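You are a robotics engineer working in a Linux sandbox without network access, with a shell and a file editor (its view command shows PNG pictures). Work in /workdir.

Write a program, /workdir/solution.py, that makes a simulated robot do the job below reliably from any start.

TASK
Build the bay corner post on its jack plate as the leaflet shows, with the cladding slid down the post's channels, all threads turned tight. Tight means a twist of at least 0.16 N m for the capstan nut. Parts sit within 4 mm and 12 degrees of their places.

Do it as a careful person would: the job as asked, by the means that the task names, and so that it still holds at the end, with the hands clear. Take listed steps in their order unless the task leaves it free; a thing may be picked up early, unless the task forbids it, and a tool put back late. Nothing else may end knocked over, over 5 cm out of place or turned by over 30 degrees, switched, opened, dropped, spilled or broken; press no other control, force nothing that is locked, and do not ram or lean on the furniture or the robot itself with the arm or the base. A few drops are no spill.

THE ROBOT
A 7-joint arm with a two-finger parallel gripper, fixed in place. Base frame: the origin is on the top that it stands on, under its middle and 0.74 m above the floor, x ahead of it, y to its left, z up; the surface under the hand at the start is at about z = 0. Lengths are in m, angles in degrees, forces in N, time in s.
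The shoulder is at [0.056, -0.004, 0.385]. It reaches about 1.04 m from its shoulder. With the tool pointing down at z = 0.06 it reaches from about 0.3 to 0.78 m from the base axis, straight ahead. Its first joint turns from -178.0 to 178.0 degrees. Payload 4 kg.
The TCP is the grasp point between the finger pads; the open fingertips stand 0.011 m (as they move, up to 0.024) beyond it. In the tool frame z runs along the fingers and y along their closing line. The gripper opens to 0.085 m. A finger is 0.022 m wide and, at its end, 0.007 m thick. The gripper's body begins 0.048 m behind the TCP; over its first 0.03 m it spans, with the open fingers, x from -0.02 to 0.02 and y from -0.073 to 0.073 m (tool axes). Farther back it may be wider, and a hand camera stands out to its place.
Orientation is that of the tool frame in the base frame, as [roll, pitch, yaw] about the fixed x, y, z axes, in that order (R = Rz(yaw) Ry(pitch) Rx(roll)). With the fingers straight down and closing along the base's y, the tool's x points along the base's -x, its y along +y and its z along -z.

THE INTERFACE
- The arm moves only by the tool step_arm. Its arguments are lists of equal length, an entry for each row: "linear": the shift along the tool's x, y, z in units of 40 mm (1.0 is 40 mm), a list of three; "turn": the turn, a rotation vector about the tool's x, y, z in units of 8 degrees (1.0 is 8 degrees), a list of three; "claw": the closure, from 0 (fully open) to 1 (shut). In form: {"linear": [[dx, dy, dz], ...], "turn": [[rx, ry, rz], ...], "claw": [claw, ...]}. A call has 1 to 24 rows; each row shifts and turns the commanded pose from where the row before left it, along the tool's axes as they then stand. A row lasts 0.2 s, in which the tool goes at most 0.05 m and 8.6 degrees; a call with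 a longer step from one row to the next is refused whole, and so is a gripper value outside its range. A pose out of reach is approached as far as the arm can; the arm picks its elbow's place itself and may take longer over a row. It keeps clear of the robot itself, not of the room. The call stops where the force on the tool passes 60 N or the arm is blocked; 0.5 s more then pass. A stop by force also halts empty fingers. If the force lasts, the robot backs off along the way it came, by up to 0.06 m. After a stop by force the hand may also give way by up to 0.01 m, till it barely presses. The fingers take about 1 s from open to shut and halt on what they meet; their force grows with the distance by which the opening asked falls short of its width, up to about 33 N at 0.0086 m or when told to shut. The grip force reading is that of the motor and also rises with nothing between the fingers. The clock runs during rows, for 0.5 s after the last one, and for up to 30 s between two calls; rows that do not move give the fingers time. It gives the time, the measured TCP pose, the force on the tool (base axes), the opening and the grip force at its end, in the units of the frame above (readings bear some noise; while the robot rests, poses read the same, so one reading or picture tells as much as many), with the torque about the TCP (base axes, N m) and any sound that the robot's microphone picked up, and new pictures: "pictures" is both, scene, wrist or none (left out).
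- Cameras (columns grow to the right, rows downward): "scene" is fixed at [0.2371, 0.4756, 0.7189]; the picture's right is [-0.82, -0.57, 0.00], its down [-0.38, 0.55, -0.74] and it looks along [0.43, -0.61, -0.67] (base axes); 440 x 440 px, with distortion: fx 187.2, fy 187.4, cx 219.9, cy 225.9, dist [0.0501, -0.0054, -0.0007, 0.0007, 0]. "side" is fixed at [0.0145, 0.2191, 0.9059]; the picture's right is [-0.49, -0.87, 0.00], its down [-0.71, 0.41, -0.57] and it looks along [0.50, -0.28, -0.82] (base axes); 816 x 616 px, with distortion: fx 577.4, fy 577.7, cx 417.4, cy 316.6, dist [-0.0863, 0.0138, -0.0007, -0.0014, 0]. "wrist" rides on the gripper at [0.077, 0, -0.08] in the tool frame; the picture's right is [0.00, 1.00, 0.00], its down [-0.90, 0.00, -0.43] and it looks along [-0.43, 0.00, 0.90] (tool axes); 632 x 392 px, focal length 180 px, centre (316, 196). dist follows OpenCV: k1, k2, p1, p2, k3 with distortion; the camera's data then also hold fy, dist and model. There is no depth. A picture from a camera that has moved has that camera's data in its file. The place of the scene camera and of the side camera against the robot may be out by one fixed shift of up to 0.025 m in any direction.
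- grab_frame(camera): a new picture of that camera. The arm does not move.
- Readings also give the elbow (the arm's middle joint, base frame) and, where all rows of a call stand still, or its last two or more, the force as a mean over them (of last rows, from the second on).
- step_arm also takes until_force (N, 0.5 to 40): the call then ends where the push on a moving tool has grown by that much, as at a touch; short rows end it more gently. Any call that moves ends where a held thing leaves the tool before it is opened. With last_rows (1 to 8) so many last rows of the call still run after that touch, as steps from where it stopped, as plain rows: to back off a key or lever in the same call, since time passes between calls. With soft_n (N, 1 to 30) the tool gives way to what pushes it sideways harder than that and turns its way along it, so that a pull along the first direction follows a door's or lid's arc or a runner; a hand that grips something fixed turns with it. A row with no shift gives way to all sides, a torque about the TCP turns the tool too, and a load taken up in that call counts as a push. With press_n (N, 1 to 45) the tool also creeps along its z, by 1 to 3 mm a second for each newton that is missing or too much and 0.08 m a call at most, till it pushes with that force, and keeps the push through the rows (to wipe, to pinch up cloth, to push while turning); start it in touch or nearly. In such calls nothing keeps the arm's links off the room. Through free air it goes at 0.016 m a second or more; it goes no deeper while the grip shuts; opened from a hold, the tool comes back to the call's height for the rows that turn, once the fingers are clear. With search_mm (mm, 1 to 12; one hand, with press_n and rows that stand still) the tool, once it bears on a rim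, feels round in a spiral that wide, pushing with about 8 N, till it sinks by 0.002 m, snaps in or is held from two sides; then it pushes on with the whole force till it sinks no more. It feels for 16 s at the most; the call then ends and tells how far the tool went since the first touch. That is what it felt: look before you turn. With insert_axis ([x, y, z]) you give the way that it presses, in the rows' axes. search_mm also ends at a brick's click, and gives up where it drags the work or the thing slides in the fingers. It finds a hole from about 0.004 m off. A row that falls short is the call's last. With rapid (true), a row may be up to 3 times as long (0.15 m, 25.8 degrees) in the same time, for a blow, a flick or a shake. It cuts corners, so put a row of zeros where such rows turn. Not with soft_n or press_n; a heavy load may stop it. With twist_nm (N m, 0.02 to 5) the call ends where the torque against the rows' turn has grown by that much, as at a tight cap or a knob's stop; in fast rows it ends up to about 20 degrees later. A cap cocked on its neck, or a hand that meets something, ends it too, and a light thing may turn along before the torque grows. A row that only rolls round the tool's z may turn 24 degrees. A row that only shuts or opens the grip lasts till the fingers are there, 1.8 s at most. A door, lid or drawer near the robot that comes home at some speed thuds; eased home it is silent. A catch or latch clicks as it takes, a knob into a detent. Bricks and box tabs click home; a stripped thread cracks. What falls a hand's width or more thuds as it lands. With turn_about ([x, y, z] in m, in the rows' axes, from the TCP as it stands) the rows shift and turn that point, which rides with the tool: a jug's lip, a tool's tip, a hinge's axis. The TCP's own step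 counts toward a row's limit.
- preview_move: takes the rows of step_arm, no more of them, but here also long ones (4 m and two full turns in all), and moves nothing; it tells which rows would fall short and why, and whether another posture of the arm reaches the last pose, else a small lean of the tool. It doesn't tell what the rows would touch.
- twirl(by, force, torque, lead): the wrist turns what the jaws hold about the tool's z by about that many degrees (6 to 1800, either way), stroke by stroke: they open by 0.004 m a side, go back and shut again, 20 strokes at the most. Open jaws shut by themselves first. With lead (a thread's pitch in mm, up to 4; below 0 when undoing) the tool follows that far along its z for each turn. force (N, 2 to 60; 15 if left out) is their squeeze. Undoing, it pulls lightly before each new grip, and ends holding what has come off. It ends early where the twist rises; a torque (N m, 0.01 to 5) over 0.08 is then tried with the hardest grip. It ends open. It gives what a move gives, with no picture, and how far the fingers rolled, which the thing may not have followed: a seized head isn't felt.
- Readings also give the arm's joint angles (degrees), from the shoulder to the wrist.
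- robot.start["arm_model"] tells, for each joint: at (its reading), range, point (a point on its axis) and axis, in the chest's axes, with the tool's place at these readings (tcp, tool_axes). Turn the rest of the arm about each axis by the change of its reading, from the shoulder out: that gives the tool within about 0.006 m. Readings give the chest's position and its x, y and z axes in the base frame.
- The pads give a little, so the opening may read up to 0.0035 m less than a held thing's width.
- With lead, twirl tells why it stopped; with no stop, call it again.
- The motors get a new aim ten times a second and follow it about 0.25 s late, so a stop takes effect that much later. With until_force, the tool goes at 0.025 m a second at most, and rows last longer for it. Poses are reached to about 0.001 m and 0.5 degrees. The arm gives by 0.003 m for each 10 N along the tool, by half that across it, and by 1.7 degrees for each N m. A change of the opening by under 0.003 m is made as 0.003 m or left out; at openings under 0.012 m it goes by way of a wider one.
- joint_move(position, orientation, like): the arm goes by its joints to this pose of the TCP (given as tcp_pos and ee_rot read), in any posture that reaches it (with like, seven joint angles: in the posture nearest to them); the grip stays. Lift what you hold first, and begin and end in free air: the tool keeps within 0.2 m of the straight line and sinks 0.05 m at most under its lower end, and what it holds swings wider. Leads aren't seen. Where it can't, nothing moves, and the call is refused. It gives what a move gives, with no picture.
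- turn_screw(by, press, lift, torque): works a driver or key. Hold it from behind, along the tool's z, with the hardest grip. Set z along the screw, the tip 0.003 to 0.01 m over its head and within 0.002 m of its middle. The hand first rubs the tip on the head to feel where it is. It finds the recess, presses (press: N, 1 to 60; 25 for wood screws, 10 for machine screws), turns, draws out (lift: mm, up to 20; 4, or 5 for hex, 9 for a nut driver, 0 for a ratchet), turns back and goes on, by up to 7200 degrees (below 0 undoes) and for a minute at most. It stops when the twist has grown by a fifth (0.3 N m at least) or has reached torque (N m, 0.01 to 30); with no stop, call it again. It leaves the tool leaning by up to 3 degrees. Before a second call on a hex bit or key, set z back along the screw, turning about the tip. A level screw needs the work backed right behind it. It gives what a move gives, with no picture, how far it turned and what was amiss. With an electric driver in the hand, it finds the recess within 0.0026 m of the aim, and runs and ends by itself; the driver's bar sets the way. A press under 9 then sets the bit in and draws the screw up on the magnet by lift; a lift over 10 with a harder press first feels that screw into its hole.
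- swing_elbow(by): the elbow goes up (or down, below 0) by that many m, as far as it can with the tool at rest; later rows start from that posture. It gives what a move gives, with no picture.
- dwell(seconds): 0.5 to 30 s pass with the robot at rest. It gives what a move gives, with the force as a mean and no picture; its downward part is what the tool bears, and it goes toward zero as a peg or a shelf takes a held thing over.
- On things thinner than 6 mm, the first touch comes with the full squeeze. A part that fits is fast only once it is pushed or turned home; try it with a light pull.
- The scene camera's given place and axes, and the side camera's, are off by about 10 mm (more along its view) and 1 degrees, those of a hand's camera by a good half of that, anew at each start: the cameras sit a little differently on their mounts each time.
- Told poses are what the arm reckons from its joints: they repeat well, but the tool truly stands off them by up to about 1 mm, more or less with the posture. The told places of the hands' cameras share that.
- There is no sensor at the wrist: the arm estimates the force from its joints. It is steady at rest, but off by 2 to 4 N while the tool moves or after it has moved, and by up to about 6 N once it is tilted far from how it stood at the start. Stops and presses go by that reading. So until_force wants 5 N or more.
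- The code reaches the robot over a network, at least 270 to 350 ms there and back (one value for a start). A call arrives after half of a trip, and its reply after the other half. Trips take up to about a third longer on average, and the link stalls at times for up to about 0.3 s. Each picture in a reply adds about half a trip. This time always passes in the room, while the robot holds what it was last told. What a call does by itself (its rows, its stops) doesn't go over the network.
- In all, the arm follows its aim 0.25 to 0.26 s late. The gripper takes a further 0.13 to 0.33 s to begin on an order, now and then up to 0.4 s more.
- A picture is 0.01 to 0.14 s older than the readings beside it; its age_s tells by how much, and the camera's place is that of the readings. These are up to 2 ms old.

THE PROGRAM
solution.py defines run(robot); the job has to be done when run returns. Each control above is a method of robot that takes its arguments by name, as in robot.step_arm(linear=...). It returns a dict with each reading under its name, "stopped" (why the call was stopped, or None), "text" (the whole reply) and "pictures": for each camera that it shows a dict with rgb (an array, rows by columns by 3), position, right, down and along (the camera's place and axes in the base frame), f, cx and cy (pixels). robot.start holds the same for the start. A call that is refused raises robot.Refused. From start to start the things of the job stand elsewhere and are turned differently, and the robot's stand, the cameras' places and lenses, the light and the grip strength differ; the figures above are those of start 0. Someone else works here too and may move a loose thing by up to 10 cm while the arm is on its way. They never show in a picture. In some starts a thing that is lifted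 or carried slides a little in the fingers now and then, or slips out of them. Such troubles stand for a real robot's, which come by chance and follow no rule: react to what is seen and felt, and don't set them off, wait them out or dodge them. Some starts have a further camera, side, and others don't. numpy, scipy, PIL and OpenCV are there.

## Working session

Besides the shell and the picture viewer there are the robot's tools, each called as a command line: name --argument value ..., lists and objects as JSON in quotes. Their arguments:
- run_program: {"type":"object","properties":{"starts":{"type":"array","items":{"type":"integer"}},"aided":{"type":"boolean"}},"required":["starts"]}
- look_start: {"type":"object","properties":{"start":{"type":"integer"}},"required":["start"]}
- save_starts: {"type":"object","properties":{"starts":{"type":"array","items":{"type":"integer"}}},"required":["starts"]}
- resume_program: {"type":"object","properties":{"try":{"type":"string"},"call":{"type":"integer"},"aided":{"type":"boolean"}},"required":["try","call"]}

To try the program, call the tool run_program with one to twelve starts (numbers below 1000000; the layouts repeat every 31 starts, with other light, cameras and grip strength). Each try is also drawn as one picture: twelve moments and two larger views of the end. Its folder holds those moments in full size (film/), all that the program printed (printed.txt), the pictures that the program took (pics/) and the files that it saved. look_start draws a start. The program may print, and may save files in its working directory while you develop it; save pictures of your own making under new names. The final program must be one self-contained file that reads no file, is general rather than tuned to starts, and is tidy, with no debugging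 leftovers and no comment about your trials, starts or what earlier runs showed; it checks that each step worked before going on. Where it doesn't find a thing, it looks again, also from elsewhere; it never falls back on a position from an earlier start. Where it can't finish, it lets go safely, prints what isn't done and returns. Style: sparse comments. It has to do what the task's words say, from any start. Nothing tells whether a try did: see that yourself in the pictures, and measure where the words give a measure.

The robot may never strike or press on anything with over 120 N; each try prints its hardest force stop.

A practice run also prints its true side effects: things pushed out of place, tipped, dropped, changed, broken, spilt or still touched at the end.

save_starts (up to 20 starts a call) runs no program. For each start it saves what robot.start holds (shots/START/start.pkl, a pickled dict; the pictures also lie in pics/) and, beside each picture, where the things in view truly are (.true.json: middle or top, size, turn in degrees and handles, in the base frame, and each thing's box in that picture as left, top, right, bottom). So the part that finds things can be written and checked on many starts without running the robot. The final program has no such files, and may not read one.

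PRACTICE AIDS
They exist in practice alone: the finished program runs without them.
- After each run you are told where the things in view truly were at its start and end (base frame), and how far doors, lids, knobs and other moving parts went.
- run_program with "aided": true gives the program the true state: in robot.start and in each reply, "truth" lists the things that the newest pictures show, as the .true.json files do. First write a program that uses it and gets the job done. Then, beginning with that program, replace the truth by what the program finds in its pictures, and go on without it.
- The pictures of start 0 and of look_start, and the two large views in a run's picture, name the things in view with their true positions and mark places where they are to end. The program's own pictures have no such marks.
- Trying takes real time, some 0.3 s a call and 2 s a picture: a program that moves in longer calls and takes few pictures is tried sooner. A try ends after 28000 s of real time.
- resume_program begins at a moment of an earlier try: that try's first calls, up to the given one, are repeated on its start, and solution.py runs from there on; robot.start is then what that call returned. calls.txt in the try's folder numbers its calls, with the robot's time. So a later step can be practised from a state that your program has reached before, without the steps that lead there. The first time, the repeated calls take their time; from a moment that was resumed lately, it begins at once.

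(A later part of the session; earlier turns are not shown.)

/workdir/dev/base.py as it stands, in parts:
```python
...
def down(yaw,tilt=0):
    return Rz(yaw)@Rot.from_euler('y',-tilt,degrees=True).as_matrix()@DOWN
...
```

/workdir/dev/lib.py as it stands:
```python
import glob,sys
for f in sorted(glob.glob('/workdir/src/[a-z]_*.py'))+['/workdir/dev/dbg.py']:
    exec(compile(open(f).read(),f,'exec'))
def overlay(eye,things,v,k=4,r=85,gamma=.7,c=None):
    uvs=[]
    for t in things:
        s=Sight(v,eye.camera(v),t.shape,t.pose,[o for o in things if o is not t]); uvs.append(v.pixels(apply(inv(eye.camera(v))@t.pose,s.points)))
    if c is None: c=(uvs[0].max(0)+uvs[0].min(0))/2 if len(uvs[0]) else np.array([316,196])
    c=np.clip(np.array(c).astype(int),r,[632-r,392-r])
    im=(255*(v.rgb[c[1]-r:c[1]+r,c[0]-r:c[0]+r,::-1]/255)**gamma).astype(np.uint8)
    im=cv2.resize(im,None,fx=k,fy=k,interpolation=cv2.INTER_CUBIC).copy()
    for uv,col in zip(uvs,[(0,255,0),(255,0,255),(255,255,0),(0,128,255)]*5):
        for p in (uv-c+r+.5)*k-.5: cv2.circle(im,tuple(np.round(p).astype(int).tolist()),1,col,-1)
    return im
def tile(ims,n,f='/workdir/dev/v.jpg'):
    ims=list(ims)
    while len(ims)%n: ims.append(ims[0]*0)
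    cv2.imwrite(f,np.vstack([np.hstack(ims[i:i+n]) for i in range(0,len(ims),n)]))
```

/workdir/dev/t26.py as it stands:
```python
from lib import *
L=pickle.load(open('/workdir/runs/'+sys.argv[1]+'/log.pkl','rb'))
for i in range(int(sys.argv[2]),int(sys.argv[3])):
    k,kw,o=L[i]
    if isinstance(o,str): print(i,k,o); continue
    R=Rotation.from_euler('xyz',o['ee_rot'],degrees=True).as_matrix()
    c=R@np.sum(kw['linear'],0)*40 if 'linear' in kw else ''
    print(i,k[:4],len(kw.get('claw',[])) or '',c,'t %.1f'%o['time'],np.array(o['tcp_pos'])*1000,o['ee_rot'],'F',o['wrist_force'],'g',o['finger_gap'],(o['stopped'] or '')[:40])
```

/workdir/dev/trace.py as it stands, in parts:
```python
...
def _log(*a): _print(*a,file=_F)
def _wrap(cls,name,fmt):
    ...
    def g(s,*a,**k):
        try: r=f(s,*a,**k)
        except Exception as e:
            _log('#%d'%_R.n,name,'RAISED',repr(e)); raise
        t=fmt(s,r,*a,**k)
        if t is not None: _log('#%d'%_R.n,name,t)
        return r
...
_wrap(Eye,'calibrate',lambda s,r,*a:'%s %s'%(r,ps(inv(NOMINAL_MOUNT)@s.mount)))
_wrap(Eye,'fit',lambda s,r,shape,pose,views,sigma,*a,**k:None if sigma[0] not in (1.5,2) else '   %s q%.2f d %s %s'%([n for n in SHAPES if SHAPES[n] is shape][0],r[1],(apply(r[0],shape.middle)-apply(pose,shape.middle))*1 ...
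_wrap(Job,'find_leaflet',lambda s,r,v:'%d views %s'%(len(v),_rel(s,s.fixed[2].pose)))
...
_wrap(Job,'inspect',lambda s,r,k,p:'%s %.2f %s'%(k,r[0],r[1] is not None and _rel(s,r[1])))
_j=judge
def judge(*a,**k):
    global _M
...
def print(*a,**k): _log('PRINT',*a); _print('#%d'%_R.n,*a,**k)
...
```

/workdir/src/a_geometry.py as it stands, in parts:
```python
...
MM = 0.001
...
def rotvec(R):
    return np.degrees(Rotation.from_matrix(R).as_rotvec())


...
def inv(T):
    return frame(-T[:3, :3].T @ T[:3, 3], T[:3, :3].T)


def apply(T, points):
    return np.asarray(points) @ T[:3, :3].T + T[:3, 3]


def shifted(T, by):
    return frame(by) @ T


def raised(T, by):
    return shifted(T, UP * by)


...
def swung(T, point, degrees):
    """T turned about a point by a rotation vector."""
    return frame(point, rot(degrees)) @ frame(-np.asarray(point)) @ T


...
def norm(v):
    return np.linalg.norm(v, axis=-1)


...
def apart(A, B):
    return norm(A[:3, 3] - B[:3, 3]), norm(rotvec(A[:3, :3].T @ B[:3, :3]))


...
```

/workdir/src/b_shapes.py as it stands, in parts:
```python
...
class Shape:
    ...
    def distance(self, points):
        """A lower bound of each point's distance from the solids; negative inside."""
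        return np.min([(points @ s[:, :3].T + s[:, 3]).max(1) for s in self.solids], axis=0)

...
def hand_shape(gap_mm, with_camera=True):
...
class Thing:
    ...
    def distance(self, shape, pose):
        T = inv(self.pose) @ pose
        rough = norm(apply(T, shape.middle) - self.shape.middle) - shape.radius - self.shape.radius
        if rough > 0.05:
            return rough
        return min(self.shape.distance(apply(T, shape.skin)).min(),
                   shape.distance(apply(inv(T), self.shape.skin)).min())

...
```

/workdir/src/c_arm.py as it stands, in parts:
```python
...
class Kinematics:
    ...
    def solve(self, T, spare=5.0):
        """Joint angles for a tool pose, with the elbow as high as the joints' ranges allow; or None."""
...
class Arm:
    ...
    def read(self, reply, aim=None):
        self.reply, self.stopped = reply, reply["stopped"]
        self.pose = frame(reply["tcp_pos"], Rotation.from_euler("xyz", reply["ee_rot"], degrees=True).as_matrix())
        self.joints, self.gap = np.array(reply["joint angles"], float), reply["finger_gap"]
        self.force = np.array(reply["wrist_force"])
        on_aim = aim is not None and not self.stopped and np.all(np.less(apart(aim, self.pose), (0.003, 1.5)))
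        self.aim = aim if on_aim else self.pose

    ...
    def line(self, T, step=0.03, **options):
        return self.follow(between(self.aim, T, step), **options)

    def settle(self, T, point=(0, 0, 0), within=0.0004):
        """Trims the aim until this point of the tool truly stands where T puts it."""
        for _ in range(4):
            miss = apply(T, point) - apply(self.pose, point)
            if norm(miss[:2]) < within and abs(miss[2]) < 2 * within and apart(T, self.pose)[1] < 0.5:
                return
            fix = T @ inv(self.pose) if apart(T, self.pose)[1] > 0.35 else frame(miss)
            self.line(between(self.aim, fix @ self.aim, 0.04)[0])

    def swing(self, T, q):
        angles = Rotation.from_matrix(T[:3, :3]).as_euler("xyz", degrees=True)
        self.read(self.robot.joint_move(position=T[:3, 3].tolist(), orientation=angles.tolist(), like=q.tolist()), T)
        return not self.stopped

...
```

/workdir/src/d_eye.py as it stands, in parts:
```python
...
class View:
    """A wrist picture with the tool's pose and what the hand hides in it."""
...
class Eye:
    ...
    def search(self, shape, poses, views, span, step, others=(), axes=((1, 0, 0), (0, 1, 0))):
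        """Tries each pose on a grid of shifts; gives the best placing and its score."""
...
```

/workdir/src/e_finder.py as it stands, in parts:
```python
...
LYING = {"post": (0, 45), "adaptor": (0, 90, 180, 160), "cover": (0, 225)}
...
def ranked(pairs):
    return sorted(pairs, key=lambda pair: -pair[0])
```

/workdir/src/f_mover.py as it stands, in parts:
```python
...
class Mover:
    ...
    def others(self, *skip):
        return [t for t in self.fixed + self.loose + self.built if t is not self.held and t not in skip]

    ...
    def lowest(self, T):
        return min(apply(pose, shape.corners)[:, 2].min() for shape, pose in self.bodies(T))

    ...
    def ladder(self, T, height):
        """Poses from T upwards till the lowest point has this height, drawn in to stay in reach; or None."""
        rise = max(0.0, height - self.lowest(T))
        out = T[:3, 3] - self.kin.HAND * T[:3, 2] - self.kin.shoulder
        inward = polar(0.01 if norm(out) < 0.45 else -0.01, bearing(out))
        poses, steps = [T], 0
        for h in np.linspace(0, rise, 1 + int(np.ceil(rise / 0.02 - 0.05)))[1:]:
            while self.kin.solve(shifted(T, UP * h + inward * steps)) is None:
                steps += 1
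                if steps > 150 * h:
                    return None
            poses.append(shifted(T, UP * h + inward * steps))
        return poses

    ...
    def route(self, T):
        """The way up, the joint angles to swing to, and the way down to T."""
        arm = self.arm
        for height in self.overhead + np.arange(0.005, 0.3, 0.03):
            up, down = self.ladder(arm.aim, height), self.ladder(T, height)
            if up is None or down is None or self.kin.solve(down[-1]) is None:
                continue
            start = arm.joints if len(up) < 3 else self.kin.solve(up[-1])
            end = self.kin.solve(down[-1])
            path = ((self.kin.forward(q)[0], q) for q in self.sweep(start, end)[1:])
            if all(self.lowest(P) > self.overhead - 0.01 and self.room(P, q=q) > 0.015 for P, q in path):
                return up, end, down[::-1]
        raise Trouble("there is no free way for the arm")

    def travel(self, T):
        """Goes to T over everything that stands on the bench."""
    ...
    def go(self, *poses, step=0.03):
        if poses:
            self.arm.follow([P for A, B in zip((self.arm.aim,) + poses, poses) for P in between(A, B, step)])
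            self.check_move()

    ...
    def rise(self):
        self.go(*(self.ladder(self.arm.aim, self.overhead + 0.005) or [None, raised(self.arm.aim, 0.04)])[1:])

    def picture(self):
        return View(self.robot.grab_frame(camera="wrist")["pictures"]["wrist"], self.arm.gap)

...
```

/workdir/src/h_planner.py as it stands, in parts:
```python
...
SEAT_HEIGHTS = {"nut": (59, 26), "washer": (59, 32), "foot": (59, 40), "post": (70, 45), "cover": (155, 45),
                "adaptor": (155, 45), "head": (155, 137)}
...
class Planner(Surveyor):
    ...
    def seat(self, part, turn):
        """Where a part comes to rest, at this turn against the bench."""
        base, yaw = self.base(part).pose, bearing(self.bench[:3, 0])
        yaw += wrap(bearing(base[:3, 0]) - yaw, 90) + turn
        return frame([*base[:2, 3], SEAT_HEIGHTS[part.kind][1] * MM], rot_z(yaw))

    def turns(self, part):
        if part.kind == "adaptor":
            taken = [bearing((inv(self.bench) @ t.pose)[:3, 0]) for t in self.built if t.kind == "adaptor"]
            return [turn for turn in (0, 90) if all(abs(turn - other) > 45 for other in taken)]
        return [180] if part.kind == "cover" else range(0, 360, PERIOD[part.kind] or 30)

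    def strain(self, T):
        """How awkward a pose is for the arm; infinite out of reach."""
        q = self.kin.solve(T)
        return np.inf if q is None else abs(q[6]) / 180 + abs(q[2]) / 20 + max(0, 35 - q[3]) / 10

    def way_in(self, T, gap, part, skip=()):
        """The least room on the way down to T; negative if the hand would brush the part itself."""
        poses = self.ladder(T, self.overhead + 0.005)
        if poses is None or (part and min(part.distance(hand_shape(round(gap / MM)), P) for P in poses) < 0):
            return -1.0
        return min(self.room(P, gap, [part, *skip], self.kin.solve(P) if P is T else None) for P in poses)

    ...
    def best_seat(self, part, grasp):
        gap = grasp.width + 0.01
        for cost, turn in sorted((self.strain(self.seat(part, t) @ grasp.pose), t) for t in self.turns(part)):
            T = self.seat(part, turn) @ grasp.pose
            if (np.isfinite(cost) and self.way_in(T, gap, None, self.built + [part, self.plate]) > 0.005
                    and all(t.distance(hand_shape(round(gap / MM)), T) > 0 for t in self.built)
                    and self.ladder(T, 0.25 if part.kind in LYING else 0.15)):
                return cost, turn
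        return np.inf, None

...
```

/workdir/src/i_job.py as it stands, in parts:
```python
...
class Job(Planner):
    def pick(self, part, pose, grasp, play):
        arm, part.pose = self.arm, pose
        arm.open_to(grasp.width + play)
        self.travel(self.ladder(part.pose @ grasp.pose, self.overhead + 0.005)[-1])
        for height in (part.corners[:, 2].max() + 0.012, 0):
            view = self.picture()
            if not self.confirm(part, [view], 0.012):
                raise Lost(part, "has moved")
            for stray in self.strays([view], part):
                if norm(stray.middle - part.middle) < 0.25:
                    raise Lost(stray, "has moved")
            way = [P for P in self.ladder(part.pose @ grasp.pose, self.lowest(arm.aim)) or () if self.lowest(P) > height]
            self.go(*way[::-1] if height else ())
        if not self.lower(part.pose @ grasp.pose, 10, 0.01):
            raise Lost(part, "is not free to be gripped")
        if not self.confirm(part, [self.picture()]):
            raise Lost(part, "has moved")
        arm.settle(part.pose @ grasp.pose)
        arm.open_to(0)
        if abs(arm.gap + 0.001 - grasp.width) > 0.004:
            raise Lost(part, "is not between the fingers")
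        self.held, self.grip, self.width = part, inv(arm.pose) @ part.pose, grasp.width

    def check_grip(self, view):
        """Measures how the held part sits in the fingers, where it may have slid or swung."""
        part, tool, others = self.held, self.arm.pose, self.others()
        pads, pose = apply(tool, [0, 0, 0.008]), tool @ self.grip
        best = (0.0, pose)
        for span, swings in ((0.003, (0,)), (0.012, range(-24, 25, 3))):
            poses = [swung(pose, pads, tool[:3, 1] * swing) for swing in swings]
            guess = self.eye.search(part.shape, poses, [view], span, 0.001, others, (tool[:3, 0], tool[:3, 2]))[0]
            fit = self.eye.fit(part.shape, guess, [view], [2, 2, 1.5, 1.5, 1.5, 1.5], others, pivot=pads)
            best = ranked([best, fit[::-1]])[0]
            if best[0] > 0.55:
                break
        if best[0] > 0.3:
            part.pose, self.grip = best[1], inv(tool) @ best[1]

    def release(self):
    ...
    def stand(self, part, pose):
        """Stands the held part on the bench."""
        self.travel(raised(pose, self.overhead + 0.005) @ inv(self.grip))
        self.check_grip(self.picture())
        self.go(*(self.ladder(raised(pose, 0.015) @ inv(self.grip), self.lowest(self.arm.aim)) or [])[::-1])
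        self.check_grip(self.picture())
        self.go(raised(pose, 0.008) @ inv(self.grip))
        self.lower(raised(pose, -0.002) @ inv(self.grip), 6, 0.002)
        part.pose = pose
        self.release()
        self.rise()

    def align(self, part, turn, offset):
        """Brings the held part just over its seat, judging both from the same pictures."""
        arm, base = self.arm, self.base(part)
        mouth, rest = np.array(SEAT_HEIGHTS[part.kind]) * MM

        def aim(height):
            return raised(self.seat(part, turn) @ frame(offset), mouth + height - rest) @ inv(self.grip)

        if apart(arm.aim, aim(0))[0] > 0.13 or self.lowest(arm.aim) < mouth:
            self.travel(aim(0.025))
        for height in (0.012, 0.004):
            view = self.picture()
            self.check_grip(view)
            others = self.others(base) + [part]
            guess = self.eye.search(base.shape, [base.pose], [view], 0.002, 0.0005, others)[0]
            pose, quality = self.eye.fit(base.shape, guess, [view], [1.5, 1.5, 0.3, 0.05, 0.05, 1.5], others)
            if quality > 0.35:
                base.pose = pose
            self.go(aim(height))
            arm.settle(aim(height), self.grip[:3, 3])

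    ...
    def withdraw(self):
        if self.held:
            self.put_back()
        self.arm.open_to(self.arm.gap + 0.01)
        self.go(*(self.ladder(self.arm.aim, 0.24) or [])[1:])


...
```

```bash
cd /workdir/dev; python3 - <<'E'
s=open('t26.py').read()
s=s.replace("    R=Rot","    if k=='grab_frame': print(i,'grab',View(o['pictures']['wrist'],.05).tool[:3,3]*1000, o['pictures']['wrist'].get('age_s')); continue\n    R=Rot")
open('t26.py','w').write(s)
E
python3 t26.py 014_start16 186 201; python3 t26.py 014_start16 245 267
```

```text
186 step 8 [ -0.11  -0.31 146.51] t 567.2 [665.8  -0.1 246.1] [-179.9, -0.2, 6.9] F [2.7, -0.9, -1.5] g 0.0643 
187 join   t 571.4 [486.3  87.9 281.3] [-179.7, -0.1, -45.5] F [3.7, -3.1, -2.4] g 0.0643 
188 grab [486.21  87.74 281.18] 0.04
189 step 1 [  0.02   1.77 -13.09] t 573.0 [486.2  90.1 268.5] [-179.8, -0.1, -45.5] F [0.9, -3.4, 0.7] g 0.0643 
190 step 1 [ 0.16 -0.65 -0.06] t 574.1 [486.5  88.9 267.7] [-179.8, -0.1, -45.5] F [0.2, -1.5, -0.9] g 0.0643 
191 step 1 [-0.13  0.55  0.75] t 575.2 [485.9  89.7 268.5] [-179.8, -0.1, -45.5] F [0.5, -3.1, -1.3] g 0.0643 
192 step 1 [ 0.46 -0.25 -0.06] t 576.2 [486.1  89.6 269. ] [-179.8, -0.1, -45.5] F [0.4, -3.1, -1.5] g 0.0643 
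193 grab [486.23  89.95 268.98] 0.034
194 step 1 [-0.6   0.01 -8.69] t 578.0 [485.8  89.3 260.5] [179.6, -0.4, -45.4] F [1.5, -2.4, 0.4] g 0.0643 
195 step 1 [ 0.69  0.79 -0.3 ] t 579.1 [487.2  90.1 259.2] [179.6, -0.4, -45.4] F [-0.9, -2.6, -0.6] g 0.0643 
196 step 1 [-0.71 -0.    1.  ] t 580.1 [486.6  90.8 260.6] [179.6, -0.4, -45.4] F [2.2, -3.2, -0.8] g 0.0643 
197 step 1 [-0.11 -0.71 -0.39] t 581.2 [486.2  89.5 260.2] [179.6, -0.4, -45.5] F [2.6, -2.5, -0.6] g 0.0643 
198 step 1 [ 0.33  0.62 -0.  ] t 582.3 [486.8  90.9 259.8] [179.6, -0.4, -45.4] F [2.7, -2.6, -0.4] g 0.0643 
199 step 24 [   0.07   -0.56 -117.3 ] t 588.2 [486.8  90.2 146.3] [179.7, -0.5, -45.5] F [0.6, -3.4, 2.0] g 0.0643 stopped in row 24: the force on the tool
200 grab [486.63  90.36 146.04] 0.041
245 grab [530.73  36.2  283.89] 0.029
246 step 1 [  0.58   0.06 -12.71] t 680.9 [531.5  36.4 270.9] [180.0, 0.1, 135.0] F [0.5, -2.2, 0.5] g 0.0541 
247 grab [531.27  36.91 270.87] 0.026
248 step 1 [ 0.04 -0.06 -7.81] t 682.6 [531.4  36.1 265.8] [179.9, 0.1, 135.0] F [1.1, -2.7, 4.1] g 0.0541 
249 step 1 [-0.3  -0.02 -2.51] t 683.6 [532.   36.5 266.1] [179.8, 0.2, 135.0] F [0.0, -1.6, 9.4] g 0.0541 
250 step 1 [-0.86 -0.03 -2.71] t 684.7 [531.9  37.  266.2] [-180.0, 0.6, 134.5] F [0.0, -2.9, 11.8] g 0.0541 
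251 step 1 [-0.78 -0.51 -2.8 ] t 685.8 [532.8  36.1 265.6] [180.0, 0.0, 135.0] F [0.6, -2.8, 15.8] g 0.0541 
252 step 1 [-1.45 -0.03 -2.38] t 686.9 [532.6  36.1 265.6] [179.9, 0.1, 135.0] F [1.6, -2.9, 19.5] g 0.0541 
253 step 24 [   1.16    0.29 -116.99] t 688.2 [533.8  36.4 266. ] [179.5, 0.3, 135.0] F [1.1, -1.5, 2.6] g 0.0541 stopped in row 3: the force on the tool 
254 grab [533.71  36.44 265.88] 0.042
255 step 24 [   0.15   -0.15 -119.91] t 690.4 [534.9  35.3 264.4] [179.5, 0.4, 134.9] F [-0.5, -1.7, 0.3] g 0.0541 stopped in row 4: the force on the tool 
256 grab [534.97  35.58 265.24] 0.038
257 step 2 [-0.    0.   16.34] t 692.3 [533.9  35.4 282.1] [179.5, 0.4, 135.0] F [0.7, -3.6, -2.6] g 0.0541 
258 grab [533.46  35.5  281.91] 0.036
259 step 1 [-2.49  0.14 -3.14] t 693.9 [531.6  35.2 278.8] [-179.8, -1.7, 134.9] F [1.9, -0.3, 0.3] g 0.0541 
260 step 1 [ 1.07  0.14 -1.35] t 694.9 [532.   36.  277.2] [-179.8, -1.8, 135.0] F [2.2, -2.1, 0.5] g 0.0541 
261 step 1 [ 0.86 -0.75  0.18] t 696.0 [533.6  35.6 276.9] [-179.8, -1.8, 135.0] F [-0.3, -1.8, 0.6] g 0.0541 
262 step 1 [-0.74 -0.35  0.49] t 697.0 [532.2  34.8 277.7] [-179.8, -1.8, 135.0] F [1.9, -1.8, -2.6] g 0.0541 
263 step 1 [ 0.66  0.45 -0.32] t 698.1 [533.5  35.6 277.7] [-179.8, -1.8, 135.0] F [0.6, -1.2, -1.7] g 0.0541 
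264 grab [533.2   35.6  277.74] 0.036
265 step 1 [-1.84  0.67 -7.4 ] t 699.7 [531.6  35.8 270.5] [-179.8, -1.8, 135.0] F [1.9, -1.9, 0.4] g 0.0541 
266 step 1 [ 1.18 -0.35 -1.48] t 700.8 [532.4  36.1 269.7] [-179.8, -1.8, 135.0] F [0.8, -2.2, -0.4] g 0.0541 
```

```bash
cd /workdir; python3 - <<'E'
def sub(p,a,b):
    s=open(p).read(); assert a in s,(p,a); open(p,'w').write(s.replace(a,b))
p='src/i_job.py'
sub(p,'''        part, tool, others = self.held, self.arm.pose, self.others()
        pads, pose = apply(tool, [0, 0, 0.008]), tool @ self.grip
        best = (0.0, pose)
        for span, swings in ((0.003, (0,)), (0.012, range(-24, 25, 3))):
            poses = [swung(pose, pads, tool[:3, 1] * swing) for swing in swings]
            guess = self.eye.search(part.shape, poses, [view], span, 0.001, others, (tool[:3, 0], tool[:3, 2]))[0]
            fit = self.eye.fit(part.shape, guess, [view], [2, 2, 1.5, 1.5, 1.5, 1.5], others, pivot=pads)
            best = ranked([best, fit[::-1]])[0]
            if best[0] > 0.55:
                break
        if best[0] > 0.3:
            part.pose, self.grip = best[1], inv(tool) @ best[1]
''','''        part, tool, others = self.held, view.tool, self.others()
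        pads, pose = apply(tool, [0, 0, 0.008]), tool @ self.grip

        def fit(guess):
            return self.eye.fit(part.shape, guess, [view], [2, 2, 1.5, 1.5, 1.5, 1.5], others, pivot=pads)[::-1]

        slid = ranked(self.eye.search(part.shape, [swung(pose, pads, tool[:3, 1] * swing)], [view], 0.014, 0.001,
                                      others, (tool[:3, 0], tool[:3, 2]))[::-1] for swing in range(-24, 25, 2))
        quality, pose = fit(pose)
        quality, pose = ranked([(quality + 0.03, pose)] + [fit(guess) for _, guess in slid[:3]])[0]
        if quality > 0.35:
            part.pose, self.grip = pose, inv(tool) @ pose
''')
sub(p,'''        self.travel(raised(pose, self.overhead + 0.005) @ inv(self.grip))
        self.check_grip(self.picture())
        self.go(*(self.ladder(raised(pose, 0.015) @ inv(self.grip), self.lowest(self.arm.aim)) or [])[::-1])
''','''        self.travel(self.ladder(pose @ inv(self.grip), self.overhead + 0.005)[-1])
        self.check_grip(self.picture())
        self.go(*self.ladder(raised(pose, 0.015) @ inv(self.grip), self.lowest(self.arm.aim))[::-1])
''')
sub(p,"self.ladder(part.pose @ grasp.pose, self.lowest(arm.aim)) or () if","self.ladder(part.pose @ grasp.pose, self.lowest(arm.aim)) if")
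sub(p,"self.go(*(self.ladder(self.arm.aim, 0.24) or [])[1:])","self.go(*self.ladder(self.arm.aim, 0.24)[1:])")
sub(p,'''        if apart(arm.aim, aim(0))[0] > 0.13 or self.lowest(arm.aim) < mouth:
            self.travel(aim(0.025))
''','')
p='src/f_mover.py'
sub(p,'''drawn in to stay in reach; or None."""''','''or as far as the arm reaches by drawing in."""''')
sub(p,'''                if steps > 150 * h:
                    return None''','''                if steps > 150 * h:
                    return poses''')
sub(p,'''            if up is None or down is None or self.kin.solve(down[-1]) is None:
                continue
            start = arm.joints if len(up) < 3 else self.kin.solve(up[-1])
            end = self.kin.solve(down[-1])
''','''            start, end = arm.joints if len(up) < 3 else self.kin.solve(up[-1]), self.kin.solve(down[-1])
            if end is None:
                break
''')
sub(p,'''self.go(*(self.ladder(self.arm.aim, self.overhead + 0.005) or [None, raised(self.arm.aim, 0.04)])[1:])''','''self.go(*self.ladder(self.arm.aim, self.overhead + 0.005)[1:])''')
p='src/h_planner.py'
sub(p,'''        if poses is None or (part and min(part.distance(hand_shape(round(gap / MM)), P) for P in poses) < 0):
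            return -1.0''','''        hand = hand_shape(round(gap / MM))
        if self.lowest(poses[-1]) < self.overhead or (part and min(part.distance(hand, P) for P in poses) < 0):
            return -1.0''')
sub(p,'''        gap = grasp.width + 0.01
        for cost, turn in sorted((self.strain(self.seat(part, t) @ grasp.pose), t) for t in self.turns(part)):
            T = self.seat(part, turn) @ grasp.pose
            if (np.isfinite(cost) and self.way_in(T, gap, None, self.built + [part, self.plate]) > 0.005
                    and all(t.distance(hand_shape(round(gap / MM)), T) > 0 for t in self.built)
                    and self.ladder(T, 0.25 if part.kind in LYING else 0.15)):
                return cost, turn
''','''        gap, stroke = grasp.width + 0.01, np.subtract(*SEAT_HEIGHTS[part.kind]) * MM + 0.03
        seats = {turn: self.seat(part, turn) @ grasp.pose for turn in self.turns(part)}
        for cost, turn in sorted((max(self.strain(T), self.strain(raised(T, stroke))), t) for t, T in seats.items()):
            if (np.isfinite(cost) and self.way_in(seats[turn], gap, None, self.built + [part, self.plate]) > 0.005
                    and all(t.distance(hand_shape(round(gap / MM)), seats[turn]) > 0 for t in self.built)):
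                return cost, turn
''')
p='src/c_arm.py'
s=open(p).read(); a=s.index("    def settle("); b=s.index("    def swing(")
s=s[:a]+'''    def settle(self, T, point=(0, 0, 0)):
        """Trims the aim until this point of the tool truly stands where T puts it."""
        for _ in range(5):
            miss, spin = apply(T, point) - apply(self.pose, point), rotvec(T[:3, :3] @ self.pose[:3, :3].T)
            if norm(miss[:2]) < 0.0005 and norm(spin) < 0.6:
                return
            self.line(shifted(swung(self.aim, apply(self.aim, point), spin * (norm(spin) > 0.4)), miss * [0.7, 0.7, 0]))

'''+s[b:]
open(p,'w').write(s)
p='dev/trace.py'
sub(p,"None if sigma[0] not in (1.5,2) else","None if sigma[0] not in (1.5,2) or 'pivot' in k else")
sub(p,"_j=judge\n","""_cg=Job.check_grip
def _cg2(s,v):
    global _Q
    _Q=[]; g=s.grip; _cg(s,v); d=inv(g)@s.grip
    _log('#%d'%_R.n,'   grip',s.held.kind,np.array(_Q),'d',(apply(s.grip,s.held.shape.middle)-apply(g,s.held.shape.middle))*1000,g[:3,:3]@rotvec(d[:3,:3]))
Job.check_grip=_cg2; _Q=[]
_wrap(Eye,'fit',lambda s,r,*a,**k:_Q.append(r[1]))
_j=judge
""")
E
dev/build.sh dbg.py trace.py; cd dev; (python3 t22.py 0 > a.txt 2>&1 & python3 t22.py 1 > b.txt 2>&1; wait); cat a.txt b.txt | grep -E "NONE|SHIFT|Error"
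```

```text
2 nut SHIFT(l30 w44) 0, was 0, foo 0, pos 0, cov 0, ada 0, ada 0, hea 0 1s
6 nut 0, was 0, foo 30, pos 0, cov SHIFT(l19 w10) 0, ada 0, ada 0, hea 0 1s
18 nut SHIFT(l30 w44) 0, was 0, foo 0, pos 0, cov 0, ada 0, ada 0, hea 0 1s
3 nut SHIFT(l30 w44) 0, was 10, foo 0, pos 0, cov 0, ada 0, ada 0, hea 0 4s
5 nut SHIFT(l10 w44) 0, was 0, foo 0, pos 0, cov 0, ada 0, ada 0, hea 0 3s
19 nut SHIFT(l40 w44) 0, was 0, foo 20, pos 0, cov 0, ada 0, ada 0, hea 0 1s
27 nut SHIFT(l10 w44) 0, was 0, foo 0, pos 10, cov 10, ada 0, ada 0, hea 20 1s
```

run_program --starts '[0,1,2,3,4,5,6,7,8,9,10,11]'

```text
start 0: the program ran to its end; ended at 1577 s after 607 calls; force stops 0; side effects: none; picture: runs/015_start0/film.png
truly, at the start (base frame, m): thrust washer middle [0.58, -0.137, 0.004], turned 87.0 degrees; post foot middle [0.387, 0.071, 0.015], turned -31.0 degrees; corner post middle [0.42, 0.185, 0.055], turned 130.0 degrees; frame adaptor middle [0.584, 0.059, 0.055], turned 53.0 degrees; frame adaptor middle [0.672, -0.426, 0.055], turned -35.0 degrees; corner cover middle [0.222, 0.182, 0.055], turned -127.0 degrees; post head middle [0.629, -0.285, 0.02], turned 28.0 degrees; capstan nut middle [0.381, -0.214, 0.009], turned 77.0 degrees; jack plate middle [0.502, -0.064, 0.03], turned -45.0 degrees
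truly, at the end (base frame, m): thrust washer middle [0.503, -0.063, 0.036], turned -65.0 degrees; post foot middle [0.502, -0.063, 0.055], turned -45.0 degrees; corner post middle [0.501, -0.062, 0.101], turned 45.0 degrees; frame adaptor middle [0.524, -0.04, 0.101], turned 47.0 degrees; frame adaptor middle [0.455, -0.35, 0.011], turned 108.0 degrees; corner cover middle [0.494, -0.063, 0.101], turned 135.0 degrees; post head middle [0.629, -0.285, 0.02], turned 28.0 degrees; capstan nut middle [0.502, -0.063, 0.023], turned 105.0 degrees; jack plate middle [0.502, -0.063, 0.03], turned -45.0 degrees
#79 the washer slipped out of the fingers; looking for it
#129 the foot has moved; looking for it
#343 the adaptor slipped out of the fingers; looking for it
#388 the adaptor has moved; looking for it
#432 the adaptor has moved; looking for it
#476 the adaptor has moved; looking for it
#520 the adaptor has moved; looking for it
#566 the adaptor has moved; looking for it
#605 Stopped: the adaptor would not go into place. Not fitted: adaptor, head

start 1: the program ran to its end; ended at 697 s after 304 calls; force stops 0; side effects: none; picture: runs/015_start1/film.png
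truly, at the start (base frame, m): thrust washer middle [0.573, 0.363, 0.004], turned -162.0 degrees; post foot middle [0.39, 0.351, 0.015], turned -125.0 degrees; corner post middle [0.378, 0.087, 0.055], turned -164.0 degrees; frame adaptor middle [0.528, 0.255, 0.055], turned 134.0 degrees; frame adaptor middle [0.556, 0.636, 0.055], turned 39.0 degrees; corner cover middle [0.251, 0.118, 0.055], turned -177.0 degrees; post head middle [0.669, 0.324, 0.02], turned 176.0 degrees; capstan nut middle [0.517, 0.427, 0.009], turned 175.0 degrees; jack plate middle [0.417, 0.219, 0.03], turned 45.0 degrees; leaflet middle [0.225, 0.503, 0.133], turned 48.0 degrees
truly, at the end (base frame, m): thrust washer middle [0.417, 0.22, 0.036], turned -173.0 degrees; post foot middle [0.418, 0.219, 0.055], turned -138.0 degrees; corner post middle [0.418, 0.22, 0.101], turned -138.0 degrees; frame adaptor middle [0.396, 0.244, 0.101], turned 133.0 degrees; frame adaptor middle [0.442, 0.242, 0.101], turned 42.0 degrees; corner cover middle [0.417, 0.212, 0.101], turned -138.0 degrees; post head middle [0.418, 0.221, 0.158], turned -138.0 degrees; capstan nut middle [0.417, 0.219, 0.023], turned 174.0 degrees; jack plate middle [0.417, 0.219, 0.03], turned 44.0 degrees; leaflet middle [0.225, 0.503, 0.133], turned 48.0 degrees
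#267 REFUSED joint_move {'position': [0.5593329591673475, 0.4619059868382776, 0.2867546040806282], 'orientation': [-179.1759814658184, -19.163371727820564, 43.58896605866778], 'like': [41.65868688166912, 42.83039499690891, -0.7499999999999994, 68.48750854299897, -1.0501354577931918, 49.554501468250294, 2.151759755601347]} it found no way there; nothing moved
#302 The post is built.

start 2: the program ran to its end; ended at 1174 s after 453 calls; force stops 0; side effects: none; picture: runs/015_start2/film.png
truly, at the start (base frame, m): thrust washer middle [0.602, -0.11, 0.004], turned 166.0 degrees; post foot middle [0.36, 0.062, 0.015], turned 45.0 degrees; corner post middle [0.438, 0.213, 0.055], turned 8.0 degrees; frame adaptor middle [0.548, 0.112, 0.055], turned 32.0 degrees; frame adaptor middle [0.471, -0.192, 0.055], turned 58.0 degrees; corner cover middle [0.332, 0.234, 0.055], turned 43.0 degrees; post head middle [0.697, -0.315, 0.02], turned 52.0 degrees; capstan nut middle [0.892, -0.166, 0.009], turned 91.0 degrees; jack plate middle [0.502, -0.064, 0.03], turned -45.0 degrees; leaflet middle [0.729, 0.151, 0.133], turned -42.0 degrees
truly, at the end (base frame, m): thrust washer middle [0.503, -0.064, 0.036], turned -158.0 degrees; post foot middle [0.502, -0.064, 0.055], turned -45.0 degrees; corner post middle [0.502, -0.063, 0.101], turned -45.0 degrees; frame adaptor middle [0.525, -0.086, 0.101], turned -45.0 degrees; frame adaptor middle [0.525, -0.04, 0.101], turned 45.0 degrees; corner cover middle [0.494, -0.063, 0.101], turned 135.0 degrees; post head middle [0.502, -0.063, 0.158], turned 45.0 degrees; capstan nut middle [0.502, -0.064, 0.023], turned 135.0 degrees; jack plate middle [0.502, -0.064, 0.03], turned -46.0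 degrees; leaflet middle [0.729, 0.151, 0.133], turned -42.0 degrees
#43 REFUSED joint_move {'position': [0.42318640520137585, -0.29796844812370615, 0.17164535093625521], 'orientation': [-179.99669255888554, -30.011665802584307, -10.167400541973937], 'like': [-52.07559961619618, 33.78413294724231, 1.7439768989752905e-15, 125.92421632439587, 81.69060832749221, -19.735293878774, -43.32591107551286]} it found no way there; nothing moved
#67 the nut slipped out of the fingers; looking for it
#96 the nut slipped out of the fingers; looking for it
#150 the washer slipped out of the fingers; looking for it
#220 the foot slipped out of the fingers; looking for it
#251 the foot slipped out of the fingers; looking for it
#279 the foot slipped out of the fingers; looking for it
#451 The post is built.

start 3: the program ran to its end; ended at 310 s after 114 calls; force stops 0; side effects: none; picture: runs/015_start3/film.png
truly, at the start (base frame, m): thrust washer middle [0.38, 0.066, 0.004], turned -4.0 degrees; post foot middle [0.381, 0.335, 0.015], turned 79.0 degrees; corner post middle [0.374, 0.594, 0.055], turned -83.0 degrees; frame adaptor middle [0.453, 0.081, 0.055], turned -93.0 degrees; frame adaptor middle [0.447, -0.129, 0.055], turned -121.0 degrees; corner cover middle [0.125, 0.424, 0.055], turned -79.0 degrees; post head middle [0.327, -0.127, 0.02], turned 92.0 degrees; capstan nut middle [0.175, -0.092, 0.009], turned 28.0 degrees; jack plate middle [0.31, 0.2, 0.03], turned -90.0 degrees; leaflet middle [0.625, 0.22, 0.133], turned -88.0 degrees
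truly, at the end (base frame, m): thrust washer middle [0.38, 0.066, 0.004], turned -4.0 degrees; post foot middle [0.381, 0.335, 0.015], turned 79.0 degrees; corner post middle [0.374, 0.594, 0.055], turned -83.0 degrees; frame adaptor middle [0.453, 0.081, 0.055], turned -93.0 degrees; frame adaptor middle [0.447, -0.129, 0.055], turned -121.0 degrees; corner cover middle [0.125, 0.424, 0.055], turned -79.0 degrees; post head middle [0.327, -0.127, 0.02], turned 92.0 degrees; capstan nut middle [0.345, 0.175, 0.019], turned -43.0 degrees
#57 the nut slipped out of the fingers; looking for it
#113 Stopped: not found: nut. Not fitted: nut, washer, foot, post, cover, adaptor, adaptor, head

start 4: the program ran to its end; ended at 627 s after 235 calls; force stops 0; side effects: none; picture: runs/015_start4/film.png
truly, at the start (base frame, m): thrust washer middle [0.441, 0.23, 0.004], turned -21.0 degrees; post foot middle [0.616, -0.039, 0.015], turned 23.0 degrees; corner post middle [0.76, 0.23, 0.055], turned -127.0 degrees; frame adaptor middle [0.539, -0.133, 0.055], turned 76.0 degrees; frame adaptor middle [0.462, -0.039, 0.055], turned 3.0 degrees; corner cover middle [0.704, 0.133, 0.055], turned -43.0 degrees; post head middle [0.301, -0.043, 0.02], turned -175.0 degrees; capstan nut middle [0.587, 0.205, 0.009], turned -120.0 degrees; leaflet middle [0.795, -0.109, 0.133], turned -136.0 degrees; jack plate middle [0.537, 0.099, 0.03], turned -135.0 degrees
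truly, at the end (base frame, m): thrust washer middle [0.538, 0.099, 0.036], turned -52.0 degrees; post foot middle [0.538, 0.099, 0.055], turned 45.0 degrees; corner post middle [0.538, 0.099, 0.101], turned -134.0 degrees; frame adaptor middle [0.515, 0.076, 0.101], turned -135.0 degrees; frame adaptor middle [0.562, 0.076, 0.101], turned -45.0 degrees; corner cover middle [0.538, 0.106, 0.101], turned 45.0 degrees; post head middle [0.538, 0.099, 0.158], turned -134.0 degrees; capstan nut middle [0.538, 0.099, 0.023], turned -148.0 degrees; jack plate middle [0.538, 0.099, 0.03], turned -135.0 degrees; leaflet middle [0.795, -0.109, 0.133], turned -136.0 degrees
#233 The post is built.

start 5: the program ran to its end; ended at 709 s after 278 calls; force stops 0; side effects: none; picture: runs/015_start5/film.png
truly, at the start (base frame, m): thrust washer middle [0.594, -0.141, 0.004], turned -136.0 degrees; post foot middle [0.391, -0.131, 0.015], turned 170.0 degrees; corner post middle [0.436, 0.217, 0.055], turned 74.0 degrees; frame adaptor middle [0.733, -0.072, 0.055], turned -87.0 degrees; frame adaptor middle [0.632, -0.2, 0.055], turned -94.0 degrees; corner cover middle [0.579, 0.033, 0.055], turned 81.0 degrees; post head middle [0.629, -0.388, 0.02], turned 38.0 degrees; capstan nut middle [0.814, -0.151, 0.009], turned -163.0 degrees; leaflet middle [0.766, 0.113, 0.133], turned -45.0 degrees; jack plate middle [0.502, -0.064, 0.03], turned -45.0 degrees
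truly, at the end (base frame, m): thrust washer middle [0.502, -0.064, 0.036], turned -38.0 degrees; post foot middle [0.502, -0.063, 0.055], turned 135.0 degrees; corner post middle [0.503, -0.063, 0.101], turned -45.0 degrees; frame adaptor middle [0.526, -0.086, 0.101], turned -45.0 degrees; frame adaptor middle [0.526, -0.041, 0.101], turned 45.0 degrees; corner cover middle [0.495, -0.063, 0.101], turned 135.0 degrees; post head middle [0.503, -0.063, 0.158], turned 45.0 degrees; capstan nut middle [0.503, -0.064, 0.023], turned -164.0 degrees; jack plate middle [0.503, -0.064, 0.03], turned -45.0 degrees; leaflet middle [0.766, 0.113, 0.133], turned -45.0 degrees
#276 The post is built.

start 6: the program ran to its end; ended at 776 s after 293 calls; force stops 0; side effects: none; picture: runs/015_start6/film.png
truly, at the start (base frame, m): thrust washer middle [0.607, 0.15, 0.004], turned -47.0 degrees; post foot middle [0.721, 0.486, 0.015], turned -129.0 degrees; corner post middle [0.694, 0.214, 0.055], turned -167.0 degrees; frame adaptor middle [0.489, 0.023, 0.055], turned 133.0 degrees; frame adaptor middle [0.485, -0.126, 0.055], turned -116.0 degrees; corner cover middle [0.84, 0.398, 0.055], turned -41.0 degrees; post head middle [0.38, 0.029, 0.02], turned -55.0 degrees; capstan nut middle [0.504, 0.122, 0.009], turned 108.0 degrees; jack plate middle [0.537, 0.24, 0.03], turned -135.0 degrees; leaflet middle [0.777, 0.029, 0.133], turned -134.0 degrees
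truly, at the end (base frame, m): thrust washer middle [0.538, 0.241, 0.036], turned -6.0 degrees; post foot middle [0.537, 0.24, 0.055], turned -133.0 degrees; corner post middle [0.536, 0.24, 0.101], turned -133.0 degrees; frame adaptor middle [0.559, 0.218, 0.101], turned -43.0 degrees; frame adaptor middle [0.514, 0.217, 0.101], turned -133.0 degrees; corner cover middle [0.536, 0.247, 0.101], turned 47.0 degrees; post head middle [0.536, 0.24, 0.158], turned -43.0 degrees; capstan nut middle [0.537, 0.24, 0.023], turned 89.0 degrees; jack plate middle [0.537, 0.24, 0.03], turned -136.0 degrees; leaflet middle [0.777, 0.029, 0.133], turned -134.0 degrees
#40 the nut slipped out of the fingers; looking for it
#123 REFUSED joint_move {'position': [0.5336269767181052, 0.23736521858613152, 0.1784207756885854], 'orientation': [179.81166526973044, -30.05806434184938, 44.966615146524376], 'like': [19.50097099346283, 35.55109348402187, -9.443789000868758e-16, 117.86188144789872, 85.07815688932567, -12.308736201132191, -62.57748445467281]} it found no way there; nothing moved
#291 The post is built.

start 7: the program ran to its end; ended at 653 s after 238 calls; force stops 0; side effects: none; picture: runs/015_start7/film.png
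truly, at the start (base frame, m): thrust washer middle [0.55, -0.129, 0.004], turned 33.0 degrees; post foot middle [0.65, 0.199, 0.015], turned 24.0 degrees; corner post middle [0.756, 0.381, 0.055], turned -98.0 degrees; frame adaptor middle [0.437, 0.046, 0.055], turned -43.0 degrees; frame adaptor middle [0.397, -0.174, 0.055], turned 16.0 degrees; corner cover middle [0.466, 0.257, 0.055], turned -39.0 degrees; post head middle [0.489, -0.054, 0.02], turned -152.0 degrees; capstan nut middle [0.748, 0.089, 0.009], turned -141.0 degrees
truly, at the end (base frame, m): thrust washer middle [0.538, 0.099, 0.036], turned 32.0 degrees; post foot middle [0.538, 0.099, 0.055], turned 44.0 degrees; corner post middle [0.539, 0.099, 0.101], turned -46.0 degrees; frame adaptor middle [0.515, 0.077, 0.101], turned -136.0 degrees; frame adaptor middle [0.561, 0.076, 0.101], turned -46.0 degrees; corner cover middle [0.539, 0.107, 0.101], turned 44.0 degrees; post head middle [0.54, 0.099, 0.158], turned -136.0 degrees; capstan nut middle [0.537, 0.099, 0.023], turned -141.0 degrees; jack plate middle [0.537, 0.099, 0.03], turned -136.0 degrees; leaflet middle [0.793, -0.096, 0.133], turned -134.0 degrees
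#236 The post is built.

start 8: the program ran to its end; ended at 681 s after 250 calls; force stops 0; side effects: none; picture: runs/015_start8/film.png
truly, at the start (base frame, m): thrust washer middle [0.363, -0.115, 0.004], turned -14.0 degrees; post foot middle [0.483, 0.016, 0.015], turned 94.0 degrees; corner post middle [0.577, 0.305, 0.055], turned -75.0 degrees; frame adaptor middle [0.569, -0.058, 0.055], turned -101.0 degrees; frame adaptor middle [0.394, -0.04, 0.055], turned 170.0 degrees; corner cover middle [0.69, 0.467, 0.055], turned 143.0 degrees; post head middle [0.232, -0.196, 0.02], turned 145.0 degrees; capstan nut middle [0.396, 0.193, 0.009], turned -136.0 degrees; jack plate middle [0.537, 0.17, 0.03], turned -135.0 degrees; leaflet middle [0.757, -0.088, 0.133], turned -137.0 degrees
truly, at the end (base frame, m): thrust washer middle [0.537, 0.171, 0.036], turned 7.0 degrees; post foot middle [0.537, 0.17, 0.055], turned 135.0 degrees; corner post middle [0.538, 0.171, 0.101], turned -46.0 degrees; frame adaptor middle [0.561, 0.148, 0.101], turned -46.0 degrees; frame adaptor middle [0.515, 0.148, 0.101], turned -135.0 degrees; corner cover middle [0.538, 0.178, 0.101], turned 44.0 degrees; post head middle [0.538, 0.171, 0.158], turned -136.0 degrees; capstan nut middle [0.537, 0.17, 0.023], turned -136.0 degrees; jack plate middle [0.537, 0.17, 0.03], turned -136.0 degrees; leaflet middle [0.757, -0.088, 0.133], turned -137.0 degrees
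#248 The post is built.

start 9: the program ran to its end; ended at 652 s after 250 calls; force stops 0; side effects: none; picture: runs/015_start9/film.png
truly, at the start (base frame, m): thrust washer middle [0.541, -0.094, 0.004], turned -64.0 degrees; post foot middle [0.684, 0.075, 0.015], turned -56.0 degrees; corner post middle [0.887, 0.284, 0.055], turned -144.0 degrees; frame adaptor middle [0.378, 0.085, 0.055], turned 152.0 degrees; frame adaptor middle [0.51, 0.069, 0.055], turned -51.0 degrees; corner cover middle [0.644, 0.388, 0.055], turned -30.0 degrees; post head middle [0.368, -0.141, 0.02], turned 157.0 degrees; capstan nut middle [0.391, -0.017, 0.009], turned -145.0 degrees
truly, at the end (base frame, m): thrust washer middle [0.609, 0.17, 0.036], turned -39.0 degrees; post foot middle [0.608, 0.17, 0.055], turned -45.0 degrees; corner post middle [0.608, 0.17, 0.101], turned -135.0 degrees; frame adaptor middle [0.631, 0.148, 0.101], turned -45.0 degrees; frame adaptor middle [0.586, 0.147, 0.101], turned -135.0 degrees; corner cover middle [0.608, 0.178, 0.101], turned 45.0 degrees; post head middle [0.609, 0.17, 0.158], turned -135.0 degrees; capstan nut middle [0.608, 0.17, 0.023], turned -116.0 degrees; jack plate middle [0.608, 0.17, 0.03], turned -136.0 degrees; leaflet middle [0.861, -0.048, 0.133], turned -135.0 degrees
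#248 The post is built.

start 10: the program ran to its end; ended at 862 s after 331 calls; force stops 0; side effects: none; picture: runs/015_start10/film.png
truly, at the start (base frame, m): thrust washer middle [0.622, -0.061, 0.004], turned -125.0 degrees; post foot middle [0.505, 0.163, 0.015], turned -141.0 degrees; corner post middle [0.307, 0.342, 0.055], turned -12.0 degrees; frame adaptor middle [0.648, 0.023, 0.055], turned -24.0 degrees; frame adaptor middle [0.533, 0.03, 0.055], turned -110.0 degrees; corner cover middle [0.336, 0.106, 0.055], turned -37.0 degrees; post head middle [0.746, -0.224, 0.02], turned -20.0 degrees; capstan nut middle [0.483, -0.073, 0.009], turned 62.0 degrees; jack plate middle [0.431, 0.007, 0.03], turned -45.0 degrees
truly, at the end (base frame, m): thrust washer middle [0.432, 0.007, 0.036], turned -157.0 degrees; post foot middle [0.432, 0.007, 0.055], turned -136.0 degrees; corner post middle [0.432, 0.007, 0.101], turned -45.0 degrees; frame adaptor middle [0.455, 0.029, 0.101], turned 45.0 degrees; frame adaptor middle [0.455, -0.016, 0.101], turned -46.0 degrees; corner cover middle [0.425, 0.007, 0.101], turned 134.0 degrees; post head middle [0.433, 0.007, 0.158], turned -45.0 degrees; capstan nut middle [0.431, 0.007, 0.023], turned 121.0 degrees; jack plate middle [0.431, 0.007, 0.03], turned -46.0 degrees; leaflet middle [0.707, 0.214, 0.133], turned -43.0 degrees
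#227 the head slipped out of the fingers; looking for it
#256 the head slipped out of the fingers; looking for it
#290 the head slipped out of the fingers; looking for it
#329 The post is built.

start 11: the program ran to its end; ended at 711 s after 258 calls; force stops 0; side effects: none; picture: runs/015_start11/film.png
truly, at the start (base frame, m): thrust washer middle [0.431, -0.069, 0.004], turned 155.0 degrees; post foot middle [0.693, 0.271, 0.015], turned -52.0 degrees; corner post middle [0.849, 0.242, 0.055], turned 20.0 degrees; frame adaptor middle [0.635, 0.016, 0.055], turned 31.0 degrees; frame adaptor middle [0.726, 0.053, 0.055], turned 112.0 degrees; corner cover middle [0.72, 0.149, 0.055], turned -130.0 degrees; post head middle [0.339, -0.007, 0.02], turned 5.0 degrees; capstan nut middle [0.446, 0.106, 0.009], turned -128.0 degrees; leaflet middle [0.779, -0.112, 0.133], turned -130.0 degrees
truly, at the end (base frame, m): thrust washer middle [0.573, 0.135, 0.036], turned -175.0 degrees; post foot middle [0.573, 0.134, 0.055], turned -45.0 degrees; corner post middle [0.574, 0.134, 0.101], turned 45.0 degrees; frame adaptor middle [0.552, 0.111, 0.101], turned -134.0 degrees; frame adaptor middle [0.597, 0.112, 0.101], turned -46.0 degrees; corner cover middle [0.574, 0.141, 0.101], turned 46.0 degrees; post head middle [0.574, 0.135, 0.158], turned 45.0 degrees; capstan nut middle [0.573, 0.134, 0.023], turned -126.0 degrees; jack plate middle [0.573, 0.134, 0.03], turned -136.0 degrees; leaflet middle [0.779, -0.112, 0.133], turned -130.0 degrees
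#101 the foot slipped out of the fingers; looking for it
#256 The post is built.
```

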